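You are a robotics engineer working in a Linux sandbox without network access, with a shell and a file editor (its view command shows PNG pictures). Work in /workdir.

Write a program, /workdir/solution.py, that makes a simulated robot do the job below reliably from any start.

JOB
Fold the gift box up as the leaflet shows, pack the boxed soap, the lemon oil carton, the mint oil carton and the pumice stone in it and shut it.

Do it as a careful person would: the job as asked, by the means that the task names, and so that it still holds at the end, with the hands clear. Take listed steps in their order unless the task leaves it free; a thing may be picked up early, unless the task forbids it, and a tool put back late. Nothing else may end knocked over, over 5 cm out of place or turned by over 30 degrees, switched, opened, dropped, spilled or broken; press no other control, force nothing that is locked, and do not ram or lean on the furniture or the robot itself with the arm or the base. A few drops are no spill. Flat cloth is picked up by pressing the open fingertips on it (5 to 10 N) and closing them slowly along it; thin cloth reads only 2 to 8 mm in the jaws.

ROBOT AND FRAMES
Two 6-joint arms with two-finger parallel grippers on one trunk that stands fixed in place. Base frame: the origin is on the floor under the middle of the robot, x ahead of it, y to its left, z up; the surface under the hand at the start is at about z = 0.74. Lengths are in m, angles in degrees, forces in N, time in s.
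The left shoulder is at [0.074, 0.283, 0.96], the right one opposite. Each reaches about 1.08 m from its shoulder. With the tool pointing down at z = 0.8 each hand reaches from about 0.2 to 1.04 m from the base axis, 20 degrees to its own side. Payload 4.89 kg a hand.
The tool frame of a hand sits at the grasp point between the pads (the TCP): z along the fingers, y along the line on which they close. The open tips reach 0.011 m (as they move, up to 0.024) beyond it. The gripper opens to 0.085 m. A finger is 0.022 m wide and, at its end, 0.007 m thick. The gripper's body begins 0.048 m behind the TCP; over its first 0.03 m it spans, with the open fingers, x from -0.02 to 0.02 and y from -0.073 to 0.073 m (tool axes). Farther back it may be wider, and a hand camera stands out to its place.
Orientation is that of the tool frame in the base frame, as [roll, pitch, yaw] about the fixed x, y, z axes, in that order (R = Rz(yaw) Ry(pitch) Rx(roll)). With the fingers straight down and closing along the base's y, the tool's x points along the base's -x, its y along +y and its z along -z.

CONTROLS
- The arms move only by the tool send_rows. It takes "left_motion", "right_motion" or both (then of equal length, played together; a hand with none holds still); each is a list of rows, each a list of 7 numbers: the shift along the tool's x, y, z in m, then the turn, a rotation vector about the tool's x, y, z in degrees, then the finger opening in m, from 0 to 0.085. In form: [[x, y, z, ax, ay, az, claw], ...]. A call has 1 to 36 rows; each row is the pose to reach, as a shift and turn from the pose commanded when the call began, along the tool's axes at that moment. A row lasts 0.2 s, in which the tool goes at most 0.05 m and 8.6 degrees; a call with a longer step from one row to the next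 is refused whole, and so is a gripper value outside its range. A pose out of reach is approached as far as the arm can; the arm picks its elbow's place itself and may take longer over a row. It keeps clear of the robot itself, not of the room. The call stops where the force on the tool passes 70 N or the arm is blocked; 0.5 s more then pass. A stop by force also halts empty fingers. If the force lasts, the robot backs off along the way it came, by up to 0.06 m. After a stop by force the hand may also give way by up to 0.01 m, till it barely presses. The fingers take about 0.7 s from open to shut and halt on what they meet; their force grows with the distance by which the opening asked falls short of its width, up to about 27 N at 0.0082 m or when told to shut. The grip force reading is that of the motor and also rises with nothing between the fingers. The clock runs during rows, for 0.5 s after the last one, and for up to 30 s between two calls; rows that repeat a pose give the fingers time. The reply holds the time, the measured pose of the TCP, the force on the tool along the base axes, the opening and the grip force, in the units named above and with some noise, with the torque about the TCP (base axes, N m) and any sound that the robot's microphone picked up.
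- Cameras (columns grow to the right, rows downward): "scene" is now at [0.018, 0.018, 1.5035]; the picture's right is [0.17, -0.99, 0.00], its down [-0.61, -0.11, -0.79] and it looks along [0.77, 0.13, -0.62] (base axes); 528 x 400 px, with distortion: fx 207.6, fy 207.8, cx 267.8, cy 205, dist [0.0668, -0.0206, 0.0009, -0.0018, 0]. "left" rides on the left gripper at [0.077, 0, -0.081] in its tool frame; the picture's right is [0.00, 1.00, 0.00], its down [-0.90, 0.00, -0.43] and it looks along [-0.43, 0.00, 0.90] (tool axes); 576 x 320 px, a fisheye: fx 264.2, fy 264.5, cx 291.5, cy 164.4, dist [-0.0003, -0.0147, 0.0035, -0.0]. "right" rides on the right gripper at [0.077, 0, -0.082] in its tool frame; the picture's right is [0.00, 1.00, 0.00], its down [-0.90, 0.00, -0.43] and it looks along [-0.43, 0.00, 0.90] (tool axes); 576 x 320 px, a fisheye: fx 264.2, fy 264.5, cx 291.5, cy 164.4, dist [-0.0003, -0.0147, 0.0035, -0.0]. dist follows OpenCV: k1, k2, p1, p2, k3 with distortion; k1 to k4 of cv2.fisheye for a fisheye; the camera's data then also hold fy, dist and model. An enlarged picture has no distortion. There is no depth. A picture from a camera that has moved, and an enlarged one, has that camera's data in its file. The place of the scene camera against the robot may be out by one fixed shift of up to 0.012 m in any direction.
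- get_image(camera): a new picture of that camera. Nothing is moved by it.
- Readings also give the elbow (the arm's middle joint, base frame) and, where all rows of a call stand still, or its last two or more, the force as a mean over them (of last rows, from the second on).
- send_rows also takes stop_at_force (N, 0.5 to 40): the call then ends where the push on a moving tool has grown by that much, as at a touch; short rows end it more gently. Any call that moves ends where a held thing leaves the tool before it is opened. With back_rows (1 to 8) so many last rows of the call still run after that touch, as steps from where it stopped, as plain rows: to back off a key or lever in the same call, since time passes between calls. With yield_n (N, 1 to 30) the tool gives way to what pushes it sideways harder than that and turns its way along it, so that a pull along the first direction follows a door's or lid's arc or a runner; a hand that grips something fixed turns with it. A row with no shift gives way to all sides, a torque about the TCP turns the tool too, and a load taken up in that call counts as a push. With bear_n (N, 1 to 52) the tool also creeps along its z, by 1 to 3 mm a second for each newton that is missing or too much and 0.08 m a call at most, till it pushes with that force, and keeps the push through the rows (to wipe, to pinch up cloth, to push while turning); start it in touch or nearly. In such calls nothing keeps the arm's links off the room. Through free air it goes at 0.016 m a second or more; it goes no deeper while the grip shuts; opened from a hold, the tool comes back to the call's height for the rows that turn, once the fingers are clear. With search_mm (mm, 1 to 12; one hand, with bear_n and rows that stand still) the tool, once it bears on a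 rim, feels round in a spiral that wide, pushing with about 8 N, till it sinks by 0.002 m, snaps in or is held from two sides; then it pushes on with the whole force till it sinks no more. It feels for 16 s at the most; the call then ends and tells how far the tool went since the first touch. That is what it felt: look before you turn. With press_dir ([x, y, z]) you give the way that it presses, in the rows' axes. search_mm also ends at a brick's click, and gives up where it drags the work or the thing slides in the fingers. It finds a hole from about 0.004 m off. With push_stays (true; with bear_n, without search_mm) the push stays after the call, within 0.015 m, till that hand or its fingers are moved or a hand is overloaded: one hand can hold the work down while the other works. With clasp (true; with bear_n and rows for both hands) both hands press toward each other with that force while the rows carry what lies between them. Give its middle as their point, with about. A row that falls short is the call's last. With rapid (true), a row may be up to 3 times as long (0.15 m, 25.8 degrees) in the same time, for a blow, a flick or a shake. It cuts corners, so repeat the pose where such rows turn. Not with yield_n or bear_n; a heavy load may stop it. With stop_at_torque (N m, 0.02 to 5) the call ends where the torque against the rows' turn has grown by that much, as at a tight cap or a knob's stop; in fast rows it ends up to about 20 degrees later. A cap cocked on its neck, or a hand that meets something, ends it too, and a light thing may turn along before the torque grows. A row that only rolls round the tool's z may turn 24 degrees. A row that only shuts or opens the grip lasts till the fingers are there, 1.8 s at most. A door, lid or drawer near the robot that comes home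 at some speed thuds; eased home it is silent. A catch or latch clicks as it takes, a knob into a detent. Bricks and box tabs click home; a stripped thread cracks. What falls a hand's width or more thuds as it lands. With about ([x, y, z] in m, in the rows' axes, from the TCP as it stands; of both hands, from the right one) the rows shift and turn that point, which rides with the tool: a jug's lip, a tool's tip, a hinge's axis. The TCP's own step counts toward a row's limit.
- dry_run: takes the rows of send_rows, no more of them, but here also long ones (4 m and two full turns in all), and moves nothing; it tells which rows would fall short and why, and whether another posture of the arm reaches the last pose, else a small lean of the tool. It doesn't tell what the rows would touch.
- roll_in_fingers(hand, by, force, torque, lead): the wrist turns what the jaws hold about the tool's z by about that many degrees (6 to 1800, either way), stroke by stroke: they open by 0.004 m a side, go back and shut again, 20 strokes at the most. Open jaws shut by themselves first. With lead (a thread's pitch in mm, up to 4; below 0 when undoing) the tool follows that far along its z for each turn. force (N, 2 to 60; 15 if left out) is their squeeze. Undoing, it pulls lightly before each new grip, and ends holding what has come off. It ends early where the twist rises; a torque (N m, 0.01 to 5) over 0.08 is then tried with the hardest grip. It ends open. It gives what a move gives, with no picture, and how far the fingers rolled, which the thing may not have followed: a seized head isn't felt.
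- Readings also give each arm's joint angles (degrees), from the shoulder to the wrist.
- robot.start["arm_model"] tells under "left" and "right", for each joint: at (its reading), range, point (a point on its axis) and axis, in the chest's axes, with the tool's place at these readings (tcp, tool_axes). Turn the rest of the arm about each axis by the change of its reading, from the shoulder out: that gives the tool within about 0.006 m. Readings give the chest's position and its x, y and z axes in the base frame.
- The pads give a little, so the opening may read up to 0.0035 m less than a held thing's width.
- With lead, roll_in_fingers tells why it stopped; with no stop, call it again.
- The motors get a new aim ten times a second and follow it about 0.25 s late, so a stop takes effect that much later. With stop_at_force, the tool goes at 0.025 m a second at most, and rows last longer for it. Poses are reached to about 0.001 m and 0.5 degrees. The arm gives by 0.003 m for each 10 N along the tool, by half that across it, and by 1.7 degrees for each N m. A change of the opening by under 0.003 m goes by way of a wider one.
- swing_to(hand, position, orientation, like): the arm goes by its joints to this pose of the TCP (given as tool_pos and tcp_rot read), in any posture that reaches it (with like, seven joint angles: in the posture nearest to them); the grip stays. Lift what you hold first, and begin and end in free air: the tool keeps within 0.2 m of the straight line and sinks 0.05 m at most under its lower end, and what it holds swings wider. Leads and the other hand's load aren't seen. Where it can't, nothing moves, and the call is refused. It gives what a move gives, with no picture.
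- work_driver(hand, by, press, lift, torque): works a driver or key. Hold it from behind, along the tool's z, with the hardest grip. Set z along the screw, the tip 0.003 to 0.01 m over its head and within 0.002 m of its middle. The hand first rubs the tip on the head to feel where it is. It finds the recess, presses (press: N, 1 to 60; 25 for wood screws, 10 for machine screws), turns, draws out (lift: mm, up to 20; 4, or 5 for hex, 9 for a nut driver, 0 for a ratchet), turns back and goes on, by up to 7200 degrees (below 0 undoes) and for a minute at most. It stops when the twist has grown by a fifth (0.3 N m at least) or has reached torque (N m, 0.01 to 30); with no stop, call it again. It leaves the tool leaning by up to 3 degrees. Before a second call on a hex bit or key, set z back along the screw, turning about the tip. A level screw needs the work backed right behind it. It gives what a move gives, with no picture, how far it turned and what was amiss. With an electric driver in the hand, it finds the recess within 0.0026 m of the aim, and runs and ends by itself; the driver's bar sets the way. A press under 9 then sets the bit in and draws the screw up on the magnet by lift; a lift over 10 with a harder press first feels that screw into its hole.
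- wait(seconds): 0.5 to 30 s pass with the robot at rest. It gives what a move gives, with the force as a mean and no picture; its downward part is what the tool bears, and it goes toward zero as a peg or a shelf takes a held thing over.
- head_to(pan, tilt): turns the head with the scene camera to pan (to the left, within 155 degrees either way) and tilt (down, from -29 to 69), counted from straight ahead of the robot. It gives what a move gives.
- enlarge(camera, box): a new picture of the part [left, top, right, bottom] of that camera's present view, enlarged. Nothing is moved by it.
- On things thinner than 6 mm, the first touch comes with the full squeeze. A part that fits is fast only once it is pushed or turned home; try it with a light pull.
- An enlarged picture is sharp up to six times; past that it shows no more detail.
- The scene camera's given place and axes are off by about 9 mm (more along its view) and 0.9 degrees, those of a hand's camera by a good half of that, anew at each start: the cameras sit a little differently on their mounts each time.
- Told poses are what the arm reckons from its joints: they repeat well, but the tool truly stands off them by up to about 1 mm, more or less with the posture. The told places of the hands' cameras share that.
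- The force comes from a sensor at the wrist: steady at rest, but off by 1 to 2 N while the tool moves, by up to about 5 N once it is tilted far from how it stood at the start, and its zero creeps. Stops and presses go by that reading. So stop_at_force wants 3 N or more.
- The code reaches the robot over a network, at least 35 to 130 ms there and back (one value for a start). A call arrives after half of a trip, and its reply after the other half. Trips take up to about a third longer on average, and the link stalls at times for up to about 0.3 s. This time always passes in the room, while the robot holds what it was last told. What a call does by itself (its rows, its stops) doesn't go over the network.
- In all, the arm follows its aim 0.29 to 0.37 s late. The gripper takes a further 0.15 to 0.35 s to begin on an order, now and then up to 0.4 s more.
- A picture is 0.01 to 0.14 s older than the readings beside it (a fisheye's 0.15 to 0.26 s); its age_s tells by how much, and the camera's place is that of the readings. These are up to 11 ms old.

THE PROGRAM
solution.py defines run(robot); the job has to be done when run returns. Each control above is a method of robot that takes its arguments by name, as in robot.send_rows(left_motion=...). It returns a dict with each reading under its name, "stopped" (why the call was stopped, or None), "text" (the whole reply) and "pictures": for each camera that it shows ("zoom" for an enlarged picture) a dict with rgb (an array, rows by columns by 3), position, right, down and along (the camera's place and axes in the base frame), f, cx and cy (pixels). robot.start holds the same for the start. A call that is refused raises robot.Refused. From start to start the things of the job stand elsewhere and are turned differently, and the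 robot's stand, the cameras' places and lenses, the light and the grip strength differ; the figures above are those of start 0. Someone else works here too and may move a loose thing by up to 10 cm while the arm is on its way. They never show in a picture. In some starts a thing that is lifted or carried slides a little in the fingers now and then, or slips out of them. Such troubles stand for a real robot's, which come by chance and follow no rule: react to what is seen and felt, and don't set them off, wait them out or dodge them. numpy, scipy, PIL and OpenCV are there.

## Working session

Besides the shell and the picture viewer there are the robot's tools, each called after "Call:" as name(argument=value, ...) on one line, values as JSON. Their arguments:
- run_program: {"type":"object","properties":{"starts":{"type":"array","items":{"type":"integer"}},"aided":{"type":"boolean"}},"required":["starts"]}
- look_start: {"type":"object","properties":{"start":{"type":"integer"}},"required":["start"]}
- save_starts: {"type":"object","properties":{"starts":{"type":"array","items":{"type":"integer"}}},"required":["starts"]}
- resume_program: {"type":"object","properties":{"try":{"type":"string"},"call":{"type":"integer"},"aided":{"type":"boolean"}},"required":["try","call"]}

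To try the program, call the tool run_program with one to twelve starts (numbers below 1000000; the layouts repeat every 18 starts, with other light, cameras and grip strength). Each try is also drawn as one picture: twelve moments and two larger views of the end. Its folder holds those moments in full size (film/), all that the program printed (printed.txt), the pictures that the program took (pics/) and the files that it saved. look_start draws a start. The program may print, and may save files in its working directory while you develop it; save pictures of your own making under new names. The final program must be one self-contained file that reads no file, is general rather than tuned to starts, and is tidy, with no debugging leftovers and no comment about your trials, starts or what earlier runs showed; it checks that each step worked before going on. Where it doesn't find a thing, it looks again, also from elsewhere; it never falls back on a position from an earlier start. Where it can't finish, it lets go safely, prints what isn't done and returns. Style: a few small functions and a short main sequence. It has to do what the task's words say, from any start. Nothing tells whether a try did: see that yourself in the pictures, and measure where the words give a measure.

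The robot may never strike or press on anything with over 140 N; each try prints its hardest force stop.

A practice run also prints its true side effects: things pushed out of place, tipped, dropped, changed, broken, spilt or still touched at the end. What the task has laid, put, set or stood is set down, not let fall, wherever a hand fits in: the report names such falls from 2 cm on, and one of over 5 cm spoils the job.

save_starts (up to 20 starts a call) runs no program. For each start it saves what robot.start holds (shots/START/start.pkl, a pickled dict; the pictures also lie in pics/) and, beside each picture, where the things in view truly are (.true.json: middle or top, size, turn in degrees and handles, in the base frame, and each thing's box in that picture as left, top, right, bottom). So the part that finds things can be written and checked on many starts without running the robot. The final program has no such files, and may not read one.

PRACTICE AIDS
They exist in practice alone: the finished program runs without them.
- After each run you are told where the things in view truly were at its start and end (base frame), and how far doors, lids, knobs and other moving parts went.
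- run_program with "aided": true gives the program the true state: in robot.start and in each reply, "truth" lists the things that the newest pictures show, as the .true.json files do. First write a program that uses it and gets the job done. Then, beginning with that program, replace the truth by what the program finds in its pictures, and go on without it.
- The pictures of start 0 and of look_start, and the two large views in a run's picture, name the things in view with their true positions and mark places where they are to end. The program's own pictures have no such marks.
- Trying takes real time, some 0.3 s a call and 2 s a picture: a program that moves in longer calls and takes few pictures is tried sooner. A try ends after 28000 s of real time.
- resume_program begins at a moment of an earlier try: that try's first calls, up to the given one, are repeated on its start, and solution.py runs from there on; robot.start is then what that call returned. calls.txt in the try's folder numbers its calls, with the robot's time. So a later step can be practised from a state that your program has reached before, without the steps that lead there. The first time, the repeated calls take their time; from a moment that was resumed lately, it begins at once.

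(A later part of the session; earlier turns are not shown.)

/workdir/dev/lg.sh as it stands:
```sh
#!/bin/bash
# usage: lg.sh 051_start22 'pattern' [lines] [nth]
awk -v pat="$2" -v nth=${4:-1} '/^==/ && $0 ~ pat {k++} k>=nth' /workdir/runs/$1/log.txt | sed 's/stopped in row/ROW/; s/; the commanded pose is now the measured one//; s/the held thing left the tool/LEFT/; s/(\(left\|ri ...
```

```bash
cd /workdir; for s in 38 29; do dev/lg.sh 064_start$s 'fold the right wing' 9 | grep -v TEXT | cut -c1-120; grep -m1 TEXT runs/064_start$s/log.txt | cut -c1-520; done; for s in 40 49; do dev/lg.sh 064_start$s 'shut the box' 26 | cut -c1-150; done
```

```text
== #210 real 1211 cpu 94 fold the right wing 30 right 3 -4.9 40.4 to -60 lean 28
#211 649s n26 l 16.8 3.8 89.4 w0.0 F 0.9 -1.3 1.6    box -0.7 -1.8 -0.0
  confirmed err -1.9 -0.3 -0.4
#213 653s n10 l -5.0 40.2 13.3 w0.0 F 0.9 -1.5 1.9    box -0.7 -1.8 -0.0
#214 655s n5 l -4.8 40.0 7.5 w0.0 F 2.3 1.2 13.2    box -0.7 -1.8 -0.0
#215 662s n34 r 95.3 363.2 205.8 w30.7 F -1.6 -1.4 -2.1    box -1.1 -2.7 -0.0
!! fold the right wing: a pose was out of reach
TEXT t: 661.5 | left_tool_pos: [0.68, 0.1622, 0.7689] | left_tcp_rot: [-179.6, -28.1, -121.7] | left_ft_force: [-2.3, 0.8, 20.9] | left_still pressing with: 22 | left_ft_torque: [-0.09, 0.1, 0.05] | left_width: 0.0 | left_finger_force: 22.2 | left_joint angles: [2.2, 43.8, 0.0, 87.7, 117.1, 65.6, 57.5] | left_elbow: [0.354, 0.402, 1.2671] | right_tool_pos: [0.3324, 0.0893, 0.9508] | right_tcp_rot: [-119.2, -24.1, -99.8] | right_ft_force: [2.0, -0.7, -2.1] | right_ft_torque: [-0.08, -0.14, -0.1] | right_width: 0.030
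== #212 real 987 cpu 40 fold the right wing 30 right 1 -4.9 8.4 to -60 lean 28
#213 584s n12 l 17.5 -26.8 89.9 w0.0 F 0.3 -0.1 0.5    box -0.8 -1.0 -0.0
  confirmed err -1.3 -0.1 0.1
#215 589s n10 l -5.7 8.3 13.1 w0.0 F 0.9 0.1 0.6    box -0.8 -1.0 -0.0
#216 591s n5 l -5.7 8.5 7.5 w0.0 F 3.7 3.2 15.6    box -0.8 -1.0 -0.0
#217 596s n22 r 161.3 238.2 126.1 w30.4 F -5.6 -0.5 -6.5    box -0.8 -1.0 -0.0
!! fold the right wing: a pose was out of reach
TEXT t: 595.6 | left_tool_pos: [0.7441, 0.231, 0.7688] | left_tcp_rot: [179.6, 28.2, 74.8] | left_ft_force: [-5.0, -0.2, 22.1] | left_still pressing with: 22 | left_ft_torque: [-0.1, 0.03, 0.05] | left_width: 0.0 | left_finger_force: 17.4 | left_joint angles: [-4.5, 46.4, 0.0, 84.0, 120.5, 63.4, -111.9] | left_elbow: [0.3682, 0.4371, 1.253] | right_tool_pos: [0.4504, 0.1787, 0.8698] | right_tcp_rot: [-112.4, -29.2, -98.3] | right_ft_force: [4.3, -3.6, -6.5] | right_ft_torque: [-0.16, -0.65, 0.21] | right_width: 0.0
== #305 real 1411 cpu 100 shut the box 30 left 0 0.0 -83.0 to -90 lean 35
#306 880s n12 r 0.1 -115.8 97.0 w0.0 F 0.2 0.7 -0.7   fla=51 box -0.2 -0.3 -0.0
#307 885s n20 l 0.1 304.1 122.7 w71.3 F 0.3 -0.9 -0.9   lid=-0 fla=51 box -0.2 -0.3 -0.0
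  confirmed err 0.1 0.4 -0.0
#309 887s n5 r -0.3 -82.8 32.2 w0.0 F 0.3 0.4 -1.1   lid=-0 fla=51 box -0.2 -0.3 -0.0
#310 889s n3 l -0.8 300.4 70.4 w71.3 F 0.5 -1.5 -0.8   lid=-0 fla=51 box -0.2 -0.3 -0.0
#311 897s n36 l -0.2 71.5 80.4 w71.5 F 0.2 0.8 0.6   bac=91 lid=20 box -0.2 -0.3 -0.0
#312 900s n8 l 0.2 43.7 59.3 w74.7 F 0.5 1.4 6.2   bac=91 lid=44 box 0.5 -3.0 -0.0
#313 902s n7 r 0.3 -119.9 125.9 w0.0 F 0.3 0.5 -1.2   bac=91 lid=44 fla=51 box 0.5 -3.0 -0.0
#314 904s n4 l -0.3 36.9 58.5 w74.7 F 0.5 2.0 3.7   bac=91 lid=44 fla=51 box 0.6 -8.8 -0.0
#315 905s n2 r 0.2 -91.1 125.8 w0.0 F 0.1 -0.0 -0.5   bac=91 lid=44 fla=51 box 0.6 -8.8 -0.0
#316 910s n21 r 0.3 -67.9 83.2 w0.0 F -0.0 0.4 -0.6   bac=91 lid=44 fla=51 box 0.6 -8.8 -0.0
#317 912s n5 l -0.1 37.5 56.2 w72.0 F 0.1 1.3 5.3 r 0.1 -70.7 74.4 w0.0 F -0.1 0.5 -0.7   bac=91 lid=44 fla=51 box 0.8 -12.4 -0.0
#318 914s n5 l -0.3 37.9 52.8 w68.3 F 0.8 1.4 3.5 r -0.5 -73.2 63.1 w0.0 F -0.1 0.8 -0.5   bac=91 lid=43 fla=51 box 0.2 -15.5 -0.0
#319 916s n5 l -0.1 37.7 50.8 w65.5 F 1.1 2.6 5.1 r -0.5 -73.9 52.9 w0.0 F -0.2 1.0 -0.8   bac=91 lid=44 fla=51 box 0.3 -21.4 -0.0
#320 917s n3 l 0.1 36.8 49.7 w65.5 F 0.3 4.0 8.6 r -0.3 -75.1 47.7 w0.0 F 0.4 0.6 -1.3   bac=91 lid=44 fla=51 box 0.4 -27.2 -0.0
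#321 918s n1 l 0.4 37.6 50.8 w65.1 F -0.0 7.8 12.3   bac=91 lid=44 fla=50 box 0.8 -28.6 -0.0
#322 919s n2 r -0.5 -105.9 69.6 w0.0 F 0.3 0.6 -1.4   bac=91 lid=44 fla=50 box 0.8 -28.6 -0.0
#323 920s n2 l -0.1 35.8 44.6 w64.4 F 1.1 4.9 7.0   bac=91 lid=44 fla=50 box 1.1 -46.0 -0.0
#325 926s n9 l -0.0 72.7 117.7 w71.5 F 0.1 0.3 1.4   bac=70 lid=29 fla=50 box -0.8 -47.3 -0.0
#326 931s n21 l 16.7 318.6 265.2 w85.1 F 0.3 -0.3 0.1   bac=48 box -0.8 -47.3 -0.0
#327 934s n12 r -231.4 -215.6 257.0 w85.1 F -0.2 0.5 -2.8   lid=23 fla=50 box -0.8 -47.3 -0.0
!! Stopped: the box is not to be made out.  Not done: shut the box, press the lid home
#338 950s n4 l -35.9 -317.8 270.4 w85.1 F -0.6 -0.1 0.4   bac=48 lid=23 fla=50 box 4.7 7.4 0.0
#339 951s n3 r 246.7 204.7 269.9 w85.1 F 0.2 -0.5 -2.5   bac=48 lid=23 fla=50 box 4.7 7.4 0.0
== #336 real 1521 cpu 74 shut the box 30 left 0 0.0 -83.0 to -90 lean 35
#337 910s n11 r -0.4 -116.3 97.2 w0.0 F 0.2 1.5 0.0   fla=51 box 0.2 0.2 -0.0
#338 915s n15 l -0.6 304.8 122.5 w71.9 F -2.6 -4.9 2.2   lid=-0 fla=51 box 0.2 0.2 -0.0
  confirmed err -0.1 -0.3 0.0
#340 917s n5 r -0.0 -83.7 31.9 w0.0 F 0.3 0.4 -0.1   lid=-0 fla=51 box 0.2 0.2 -0.0
#341 918s n3 l -0.5 300.1 70.9 w71.9 F -2.7 -3.5 1.6   lid=-0 fla=51 box 0.2 0.2 -0.0
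#342 926s n36 l 0.2 71.7 80.2 w72.3 F -2.4 -0.7 2.3   bac=91 lid=19 box 0.1 -2.0 -0.0
#343 930s n8 l 0.4 43.3 59.5 w74.9 F -2.5 -0.7 7.2   bac=91 lid=43 box 0.5 -3.4 -0.0
#344 932s n7 r -0.1 -120.3 124.1 w0.0 F 0.6 1.4 -0.3   bac=91 lid=43 fla=51 box 0.5 -3.4 -0.0
#345 933s n4 l 0.0 36.7 58.7 w74.9 F -1.5 0.0 5.7   bac=91 lid=43 fla=51 box 0.7 -9.2 -0.0
#346 934s n2 r -0.1 -92.9 125.7 w0.0 F 0.7 0.6 -0.2   bac=91 lid=43 fla=51 box 0.7 -9.2 -0.0
#347 939s n21 r 0.6 -68.5 83.0 w0.0 F 0.5 0.4 0.2   bac=91 lid=43 fla=51 box 0.7 -9.2 -0.0
#348 941s n5 l 0.1 37.5 54.9 w70.0 F -1.6 0.6 3.6 r 0.5 -71.7 74.1 w0.0 F 0.6 0.6 0.6   bac=91 lid=41 fla=51 box 0.5 -24.0 -0.0
#349 942s n5 l 0.3 37.0 53.8 w68.0 F -2.0 0.4 5.9 r -0.0 -73.3 63.2 w0.0 F 1.1 0.2 0.2   bac=91 lid=43 fla=58 box 0.5 -24.0 -0.0
#350 945s n5 l -0.2 37.2 50.1 w63.7 F -1.7 1.2 5.3 r 0.3 -74.6 53.1 w0.0 F 0.0 1.3 0.7   bac=91 lid=40 fla=51 box 0.5 -34.3 -0.0
#351 946s n3 l -0.1 36.1 47.8 w64.0 F -1.8 1.3 5.4 r 0.5 -76.4 48.0 w0.0 F 0.8 1.0 0.2   bac=91 lid=41 fla=52 box 0.5 -34.3 -0.0
#352 947s n1 l 0.2 37.0 48.5 w63.7 F -5.2 6.7 10.0   bac=91 lid=42 fla=48 box 0.5 -34.3 -0.0
#353 948s n2 r 0.5 -107.3 70.2 w0.0 F 0.3 1.6 -0.1   bac=91 lid=44 fla=43 box 0.0 -35.1 -0.0
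#354 950s n2 l 0.1 35.1 43.2 w63.4 F -2.5 1.6 5.1   bac=91 lid=42 fla=43 box 0.2 -51.3 -0.0
#356 954s n9 l 0.2 72.9 117.8 w71.9 F -0.8 0.2 1.1   lid=27 fla=43 box 0.3 -71.8 -0.0
#357 959s n20 l -48.0 315.0 265.5 w84.8 F -0.8 -1.4 1.1   bac=48 box 0.3 -71.8 -0.0
#358 962s n11 r -182.5 -257.4 258.2 w85.1 F 1.1 1.4 -0.2   lid=22 fla=43 box 0.3 -71.8 -0.0
!! Stopped: the box is not to be made out.  Not done: shut the box, press the lid home
#369 977s n4 l -12.8 -319.9 270.2 w84.8 F 1.4 0.6 1.4   bac=48 lid=22 fla=43 box 8.6 34.8 0.0
#370 980s n3 r 230.0 220.3 270.0 w85.1 F -1.3 -1.5 -0.3   bac=48 lid=22 fla=43 box 8.6 34.8 0.0
```

```bash
cd /workdir; ls; wc -l src/*
```

```text
dev
pics
runs
shots
solution.py
src
start0
  288 src/a_geometry.py
  146 src/b_paths.py
  160 src/c_plan.py
  211 src/d_motion.py
  290 src/e_actions.py
   88 src/f_steps.py
  374 src/g_vision.py
  217 src/h_main.py
 1774 total
```

```bash
cd /workdir; cat src/a_*; cat src/b_*
```

```text
"""Fold a flat mailer box, pack four goods in it and shut it, with two arms.

Lengths are in mm, angles in degrees.  The world frame is the robot's base frame
with z counted from the table top.  The box frame lies in the middle of the box's
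floor, with x along the front wall and y toward the lid.
"""
import itertools
import re
from collections import namedtuple
from contextlib import suppress
from functools import cached_property, partial

import cv2
import numpy as np
from scipy import ndimage
from scipy.signal import correlate
from scipy.spatial import cKDTree
from scipy.spatial.transform import Rotation

HANDS = ("left", "right")
SIDES = {"left": -1, "right": 1}
TABLE = 740.0
CARD = 2.7
X, Y, Z = np.eye(3)


class Trouble(Exception):
    """A step did not go as planned."""


# ---------------------------------------------------------------- geometry

# A hand's pose: the middle between its finger tips, its axes and its opening.
Pose = namedtuple("Pose", "tip axes width")


def cos(angle):
    return np.cos(np.radians(angle))


def sin(angle):
    return np.sin(np.radians(angle))


def bearing(vector):
    return np.degrees(np.arctan2(vector[1], vector[0]))


def wrap(angle, period=360):
    return (angle + period / 2) % period - period / 2


def heading(angle):
    return np.array([cos(angle), sin(angle), 0.0])


def unit(vectors):
    return vectors / np.linalg.norm(vectors, axis=-1, keepdims=True)


def turn(axis, angle):
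    return cv2.Rodrigues(np.radians(np.asarray(axis, float) * angle))[0]


def down(yaw, lean=0.0, toward=None):
    """Axes of a hand that points down with its x along yaw and then leans over."""
    toward = yaw if toward is None else toward
    return turn(heading(toward + 90), lean) @ turn(Z, yaw) @ np.diag([1.0, -1.0, -1.0])


def pose(tip, axes, width=0.0):
    return Pose(np.array(tip, float), axes, width)


def edge_pose(point, axes, width, edge):
    """The pose that puts `edge` (tool axes, from between the tips) on `point`."""
    return pose(np.asarray(point, float) - axes @ np.asarray(edge, float), axes, width)


def backed(at, distance):
    return at._replace(tip=at.tip - at.axes[:, 2] * distance)


def raised(at, height):
    return at._replace(tip=at.tip + Z * height)


def opened(at, width):
    return at._replace(width=width)


def flipped(at):
    """The same grip with the fingers swapped."""
    return at._replace(axes=at.axes * [-1, -1, 1])


def tip_length(width):
    """How far the finger tips reach beyond the TCP."""
    return np.interp(width, [20, 40, 60, 85], [24.2, 22.6, 19.1, 11.2])


class Frame:
    """A rigid placement; called on points, a pose or a frame, it carries them along."""

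    def __init__(self, origin=(0, 0, 0), axes=np.eye(3)):
        self.origin, self.axes = np.array(origin, float), axes

    def __call__(self, thing):
        if isinstance(thing, Pose):
            return Pose(self(thing.tip), self.axes @ thing.axes, thing.width)
        if isinstance(thing, Frame):
            return Frame(self(thing.origin), self.axes @ thing.axes)
        return np.asarray(thing, float) @ self.axes.T + self.origin

    def inverse(self):
        return Frame(-self.origin @ self.axes, self.axes.T)


def on_table(x, y, yaw):
    return Frame((x, y, 0), turn(Z, yaw))


def place_of(frame):
    return np.array([*frame.origin[:2], bearing(frame.axes[:, 0])])


# ---------------------------------------------------------------- the box

Panel = namedtuple("Panel", "parent hinge outward outline")


def mirrored(half):
    return half + [(-x, y) for x, y in half[::-1]]


def cut_pattern():
    """The panels of the flat blank, each after the one it is hinged to."""
    panels = {
        "floor": Panel(None, (0, 0), 0, mirrored([(91.5, -71.6), (91.5, 71.6)])),
        "front": Panel("floor", (0, -71.6), -90, mirrored([(91.5, -71.6), (91.5, -114.6)])),
        "rim": Panel("front", (0, -114.6), -90, mirrored([(89, -114.6), (89, -121.2)])),
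        "inner": Panel("rim", (0, -121.2), -90, mirrored(
            [(87.5, -121.2), (85.5, -163.5), (68, -163.5), (66, -166.5), (35, -166.5), (33, -163.5)])),
        "back": Panel("floor", (0, 71.6), 90, mirrored([(91.5, 71.6), (91.5, 114.5)])),
        "lid": Panel("back", (0, 114.5), 90, mirrored([(87, 114.5), (87, 247.5)])),
        "flap": Panel("lid", (0, 247.5), 90, mirrored([(82, 247.5), (70, 282)])),
    }
    for side, s in SIDES.items():
        for name, parent, hinge, outward, outline in (
            ("side", "floor", (91.5, 0), 90 - 90 * s,
             [(91.5, -68.2), (134.8, -68.2), (134.8, 68.2), (91.5, 68.2)]),
            ("front ear", f"{side} side", (113, -68.2), -90,
             [(93.5, -68.2), (93.5, -124.5), (125, -124.5), (133.3, -106), (133.3, -68.2)]),
            ("back ear", f"{side} side", (113, 68.2), 90,
             [(93.5, 68.2), (93.5, 117), (124, 117), (133.3, 99), (133.3, 68.2)]),
            ("wing", "lid", (87, 191), 90 - 90 * s,
             [(87, 119), (97, 122), (110, 135), (122, 157), (122, 226), (87, 240)]),
        ):
            panels[f"{side} {name}"] = Panel(parent, (s * hinge[0], hinge[1]), outward,
                                             [(s * x, y) for x, y in outline])
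    return panels


PANELS = cut_pattern()
FLAT = dict.fromkeys(PANELS, 0.0)


def fold(angles):
    """For each panel, the frame that takes it from the flat blank to these crease angles."""
    frames = {None: Frame()}
    for name, panel in PANELS.items():
        hinge = np.array([*panel.hinge, CARD / 2])
        axes = turn(heading(panel.outward - 90), angles[name])
        frames[name] = frames[panel.parent](Frame(hinge - axes @ hinge, axes))
    return frames


def beads(corners, spacing):
    """Points along a closed outline, no farther apart than `spacing`."""
    corners = np.array(corners, float)
    return np.vstack([np.linspace(a, b, int(np.linalg.norm(b - a) / spacing) + 1, endpoint=False)
                      for a, b in zip(corners, np.roll(corners, -1, axis=0))])


def dots(outline):
    """Points all over a panel."""
    border = beads([(x, y, CARD / 2) for x, y in outline], 20)
    middle = border.mean(0)
    return np.vstack([border, (middle + 0.65 * (border - middle))[::2], (middle + 0.3 * (border - middle))[::4]])


DOTS = {name: dots(panel.outline) for name, panel in PANELS.items()}


def card_points(angles):
    """Points on all panels, in the box frame."""
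    frames = fold(angles)
    return np.vstack([frames[name](points) for name, points in DOTS.items()])


# ---------------------------------------------------------------- the goods

BOARD = 9.0
Good = namedtuple("Good", "size rounding bulge slot")
GOODS = {
    "boxed soap": Good((72, 46, 26), 2, 0, (-37, -19)),
    "lemon oil carton": Good((68, 30, 30), 2, 0, (-41, 34)),
    "mint oil carton": Good((68, 30, 30), 2, 0, (41, 34)),
    "pumice stone": Good((58, 38, 23), 15, 4, (43, -19)),
}


def block_points(size):
    """Points on the sides of a block that stands on its frame's origin."""
    rim = beads(mirrored([(size[0] / 2, -size[1] / 2), (size[0] / 2, size[1] / 2)]), 10)
    return np.array([(x, y, z) for x, y in rim for z in (size[2] / 2, size[2])])


# ---------------------------------------------------------------- the arms

SHOULDER = {"left": np.array([60.0, 420.0, 960 - TABLE]), "right": np.array([60.0, -420.0, 960 - TABLE])}
UPPER_ARM, FOREARM, WRIST_SIDE, WRIST_LINK, HAND_LENGTH = 425.0, 392.0, 134.0, 100.0, 242.0
NEAREST_WRIST = 280.0

# Balls that cover a hand and its wrist: x, y, z from the TCP and the radius.
HAND_BALLS = np.array([
    [0, 0, -44, 26], [0, 42, -48, 25], [0, -42, -48, 25], [0, 0, -90, 40], [0, 0, -135, 43],
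    [0, 0, -185, 48], [80, 0, -78, 25], [52, 0, -85, 15], [-38, 0, -76, 26], [0, 0, -242, 62]], float)
BALL_RADII = np.r_[[11, 11, 15, 15], HAND_BALLS[:, 3], [62] * 7, [80] * 3]

Posture = namedtuple("Posture", "slack roll balls")


def wrist_axes(hand, wrist, along):
    """For a wrist point and a tool direction: the arm's sideways axis and its last link."""
    offset = (wrist - SHOULDER[hand]) * [1, 1, 0]
    distance = np.maximum(np.linalg.norm(offset, axis=-1), WRIST_SIDE + 1)
    pan = np.arctan2(offset[..., 1], offset[..., 0]) - SIDES[hand] * np.arcsin(WRIST_SIDE / distance)
    across = np.stack([-np.sin(pan), np.cos(pan), 0 * pan], axis=-1)
    return across, unit(np.cross(along, across))


def posture(hand, at):
    """Spare reach, the last joint's angle and the covering balls for one pose or a stack of them."""
    width = np.asarray(at.width, float)[..., None]
    x, y, z = (at.axes[..., i] for i in range(3))
    tcp = at.tip - z * tip_length(width)
    wrist = tcp - z * HAND_LENGTH
    across, link = wrist_axes(hand, wrist, z)
    joint = wrist - link * WRIST_LINK
    span = joint - across * SIDES[hand] * WRIST_SIDE - SHOULDER[hand]
    length = np.linalg.norm(span, axis=-1, keepdims=True)
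    ahead = (length ** 2 + UPPER_ARM ** 2 - FOREARM ** 2) / (2 * length)
    elbow = unit(span) * ahead + np.cross(unit(span), across) * np.sqrt(np.maximum(UPPER_ARM ** 2 - ahead ** 2, 0))
    balls = [at.tip + y * s * (width / 2 + out) - z * back for out, back in ((2, 11), (8, 30)) for s in (-1, 1)]
    balls += [tcp + at.axes @ ball[:3] for ball in HAND_BALLS]
    balls += [joint - link * 15, wrist - link * 50, joint - across * SIDES[hand] * 67]
    balls += [SHOULDER[hand] + span + (elbow - span) * part for part in (0, 0.25, 0.5, 0.75)]
    balls += [SHOULDER[hand] + elbow + across * SIDES[hand] * 10]
    balls += [SHOULDER[hand] + elbow * part + across * SIDES[hand] * 138 for part in (1, 0.7)]
    roll = np.degrees(np.arctan2(np.sum(np.cross(x, link) * z, axis=-1), -np.sum(x * link, axis=-1)))
    cramped = np.linalg.norm((wrist - SHOULDER[hand])[..., :2], axis=-1) - NEAREST_WRIST
    return Posture(np.minimum(UPPER_ARM + FOREARM - length[..., 0], cramped), roll, np.stack(balls, axis=-2))


def withdrawn(hand, at):
    """A pose drawn back along the fingers, or straight up where the arm does not reach so far."""
    return backed(at, 75) if posture(hand, backed(at, 75)).slack > 10 else raised(at, 75)


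def rolled_to(hand, tip, along, roll, width):
    """The pose with this tool direction and this angle of the last joint."""
    link = wrist_axes(hand, tip - along * (tip_length(width) + HAND_LENGTH), along)[1]
    x = turn(along, roll) @ -link
    return pose(tip, np.column_stack([x, np.cross(along, x), along]), width)


def stack(poses):
    return Pose(*(np.array(column) for column in zip(*poses)))


def pick(poses, index):
    return Pose(*(column[index] for column in poses))


def carried(frame, poses):
    """A stack of poses, carried along by a frame."""
    return Pose(frame(poses.tip), frame.axes @ poses.axes, poses.width)


# ---------------------------------------------------------------- hand paths, in the box frame

LIFT_WIDTH = 40.0
FINGER_HALF = 11.0
SKEW = 4.0
LID_PRESSES = [edge_pose((0, -65, 46), down(toward, lean), 0, (FINGER_HALF * (lean > 0), 0, 0))
               for toward, lean in ((0, 0), (0, 15), (180, 15), (0, 30), (180, 30))]


def panel_frame(name):
    """On the panel's crease, with x toward its free edge."""
    panel = PANELS[name]
    return on_table(*panel.hinge, panel.outward)


def corner_at(x, z, side, roll=0.0, yaw=0.0, lean=0.0, height=0.0):
    """Open fingers before a panel's free edge, with the inner corner of one of them at x, z."""
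    axes = turn(Y, lean) @ turn(Z, yaw) @ turn(X, roll) @ down(0)
    return edge_pose((x, 26 * side, z), axes, LIFT_WIDTH, (-FINGER_HALF, -26 * side, -height))


def lift_path(length, edge, level):
    """One finger presses on the edge and drags it up; then the other, still low, gets under it."""
    def pressing(rise):
        return edge - 4 - length + np.sqrt(length ** 2 - rise ** 2)
    path = [corner_at(edge - 3.5, level, 1, yaw=SKEW)] * 2
    path += [corner_at(pressing(rise), level + rise, 1, 1.1 * rise, SKEW) for rise in (2.5, 5, 7.5, 10)]
    return path + [corner_at(pressing(10) + back, level + 10, 1, 11, yaw)
                   for yaw, back in ((2, 0), (0, 0), (-2, 1), (-SKEW, 3))]


def carry_path(length, edge, level):
    """The lifted edge rides on the second finger while the hand squares up and leans out."""
    first, last = (16, 60) if length < 60 else (8, 40)
    path = []
    for part in np.linspace(0, 1, 11):
        angle = first + part * (last - first)
        radius = length - 3.5 + part * (2.2 if length < 60 else -5.5)
        skew = min(1, 2.2 * (1 - part))
        path.append(corner_at(edge - length + radius * cos(angle), level + radius * sin(angle), -1,
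                              11 * skew, -SKEW * skew, min(25, 4 + 44 * part), 9))
    return path


def push_pose(length, angle, shift=0.0):
    """Both finger tips on the outer face of a panel that stands at this angle."""
    radius = min(length - 9, 80)
    return corner_at(shift + radius * cos(angle) + CARD / 2 * sin(angle),
                     CARD / 2 + radius * sin(angle) - CARD / 2 * cos(angle), -1, lean=25)


def ear_pose(s, t, x, y, z, lean=0.0, width=0.0):
    """At the ear on side s and end t, with the inner finger's pad at x."""
    return pose((s * (x + width / 2), t * y, z), down(-90, lean, 90 - 90 * s), width)


def ear_sweep(s, t, angle):
    """The inner finger bends the ear to this angle; the outer one backs the side wall."""
    x = 90 - 34 * sin(angle)
    return ear_pose(s, t, x, 80.5 + 34 * cos(angle), 15, 0, np.interp(angle, [110, 135], [104, 96]) - x)


def ear_paths(s, t):
    """The way down beside an ear, the push that turns it in, the overbending and the way out."""
    approach = [ear_pose(s, t, 128, 108, 75, 20), ear_pose(s, t, 125, 108, 12, 20)]
    push = [ear_pose(s, t, *at) for at in ((100, 108, 12, 20), (82, 108, 12, 20), (66, 100, 12, 12), (60, 90, 14))]
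    bend = [ear_pose(s, t, 56, 89, 15, 0, 48)] * 3 + [ear_sweep(s, t, angle) for angle in range(90, 151, 6)]
    leave = [ear_sweep(s, t, angle) for angle in (138, 126, 114, 102, 90, 80)] + [ear_pose(s, t, 56, 90, 75, 0, 48)]
    return approach, push, bend, leave


def roll_pose(y, z, lean, width, edge=0.0):
    """Fingers across the front wall, with a tip edge of the inner one at y, z."""
    return edge_pose((0, y, z), down(0, lean, -90), width, (0, -width / 2 - edge, 0))


def roll_paths():
    """The way in behind the slanting front wall, the wall up and over, and the inner wall down."""
    rise = [roll_pose(-73.1 - 80 * cos(angle), 1.4 + 80 * sin(angle), 30, 40, 7)
            for angle in (28, 35, 45, 55, 65, 75, 85, 92)]
    over = [roll_pose(-71.6 + np.interp(angle, [45, 80], [2, -2]) + 39 * sin(angle) - 1.4 * cos(angle),
                      44.4 + 39 * cos(angle) + 1.4 * sin(angle), np.interp(angle, [15, 80], [30, 10]), 40, 7)
            for angle in (15, 30, 45, 60, 70, 80)]
    lower = [roll_pose(*at) for at in ((-39, 44, 8, 41), (-37, 38, 4, 41), (-36, 32, 0, 41), (-37, 26, 0, 37),
                                       (-39, 20, 0, 34), (-42, 15, 0, 31), (-46, 11, 0, 27), (-50, 10, 0, 24))]
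    return [roll_pose(-168, 85, 30, 40, 7), roll_pose(-165, 38, 30, 40, 7)], rise, over, lower


def uncurl_paths():
    """For a front wall that has sprung back half rolled: the fingers straddle it and set it upright."""
    def outer_at(y, z, lean=30, width=61):
        return edge_pose((0, y, z), down(0, lean, -90), width, (0, width / 2, 0))
    rise = [outer_at(-73.5 - 30 * cos(angle), 30 * sin(angle)) for angle in (45, 60, 75, 90)]
    return [outer_at(-135, 80), outer_at(-112, 18)], rise, [outer_at(-73.5, 33, 22, 48), outer_at(-73.5, 37, 12, 41)]


def lid_frames(back, lid, flap=0.0):
    frames = fold({**FLAT, "back": back, "lid": lid, "flap": flap})
    return frames["lid"], frames["flap"]


def wall_grip(s, lean, back, tilt):
    """Pinching a side wall near its back end, with the tray tipped about the back crease by `tilt`."""
    hinge, axes = np.array([0, 71.6, CARD / 2]), turn(X, -tilt)
    return Frame(hinge - axes @ hinge + Z * min(tilt / 30, 1), axes)(pose((92.5 * s, 42, 28), down(-90, lean)))


def edge_grip(name, slant, back, angle):
    """Pinching a wing or the flap by its free edge, this much aslant, at these angles of the back wall and of itself."""
    along = -heading(slant)
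    flat = panel_frame(name)(pose((21, 0, CARD / 2), np.column_stack([np.cross(Z, along), Z, along])))
    return fold({**FLAT, "back": back, name: angle})[name](flat)


def lid_push(back, lid, distance, lean, width=70.0):
    """The upper of two open fingers on the lid's outer face, this far from its crease."""
    point = lid_frames(back, lid)[0]((0, 114.5 + distance, 0))
    return edge_pose(point, down(180, lean, 90), width, (0, -width / 2, 0))


def lid_straddle(lid, width, backing=(0, 72.0, 36.0)):
    """One finger on the lid and the other behind the back wall."""
    frame = lid_frames(90, lid)[0]
    offset, along = backing - frame((0, 114.5, 0)), frame.axes[:, 1]
    distance = offset @ along + np.sqrt(width ** 2 - offset @ offset + (offset @ along) ** 2)
    span = along * distance - offset
    return lid_push(90, lid, distance, np.degrees(np.arctan2(span[2], -span[1])), width)


def front_push(point, lean):
    """Shut fingers that lean out over the front, with their leading edge on a point."""
    return edge_pose(point, down(-90, lean), 0, (-FINGER_HALF, 0, 0))


def flap_push(lid, flap, radius, gap=0.0):
    return front_push(lid_frames(90, lid, flap)[1]((0, 247.5 + radius, -gap)), 18)


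def lid_paths():
    """The way in under the resting lid, and the push that takes it over the box."""
    behind = pose((0, 300, 70), down(180, 60, 90), 70)
    over = [lid_push(*at) for at in ((36, 0, 120, 60), (50, 0, 115, 60), (70, 3, 110, 58),
                                     (88, 6, 100, 55), (90, 15, 75, 52), (90, 25, 62, 50))]
    return [raised(behind, 50), behind], over + [lid_straddle(lid, 70) for lid in (40, 50, 58, 62)]
```

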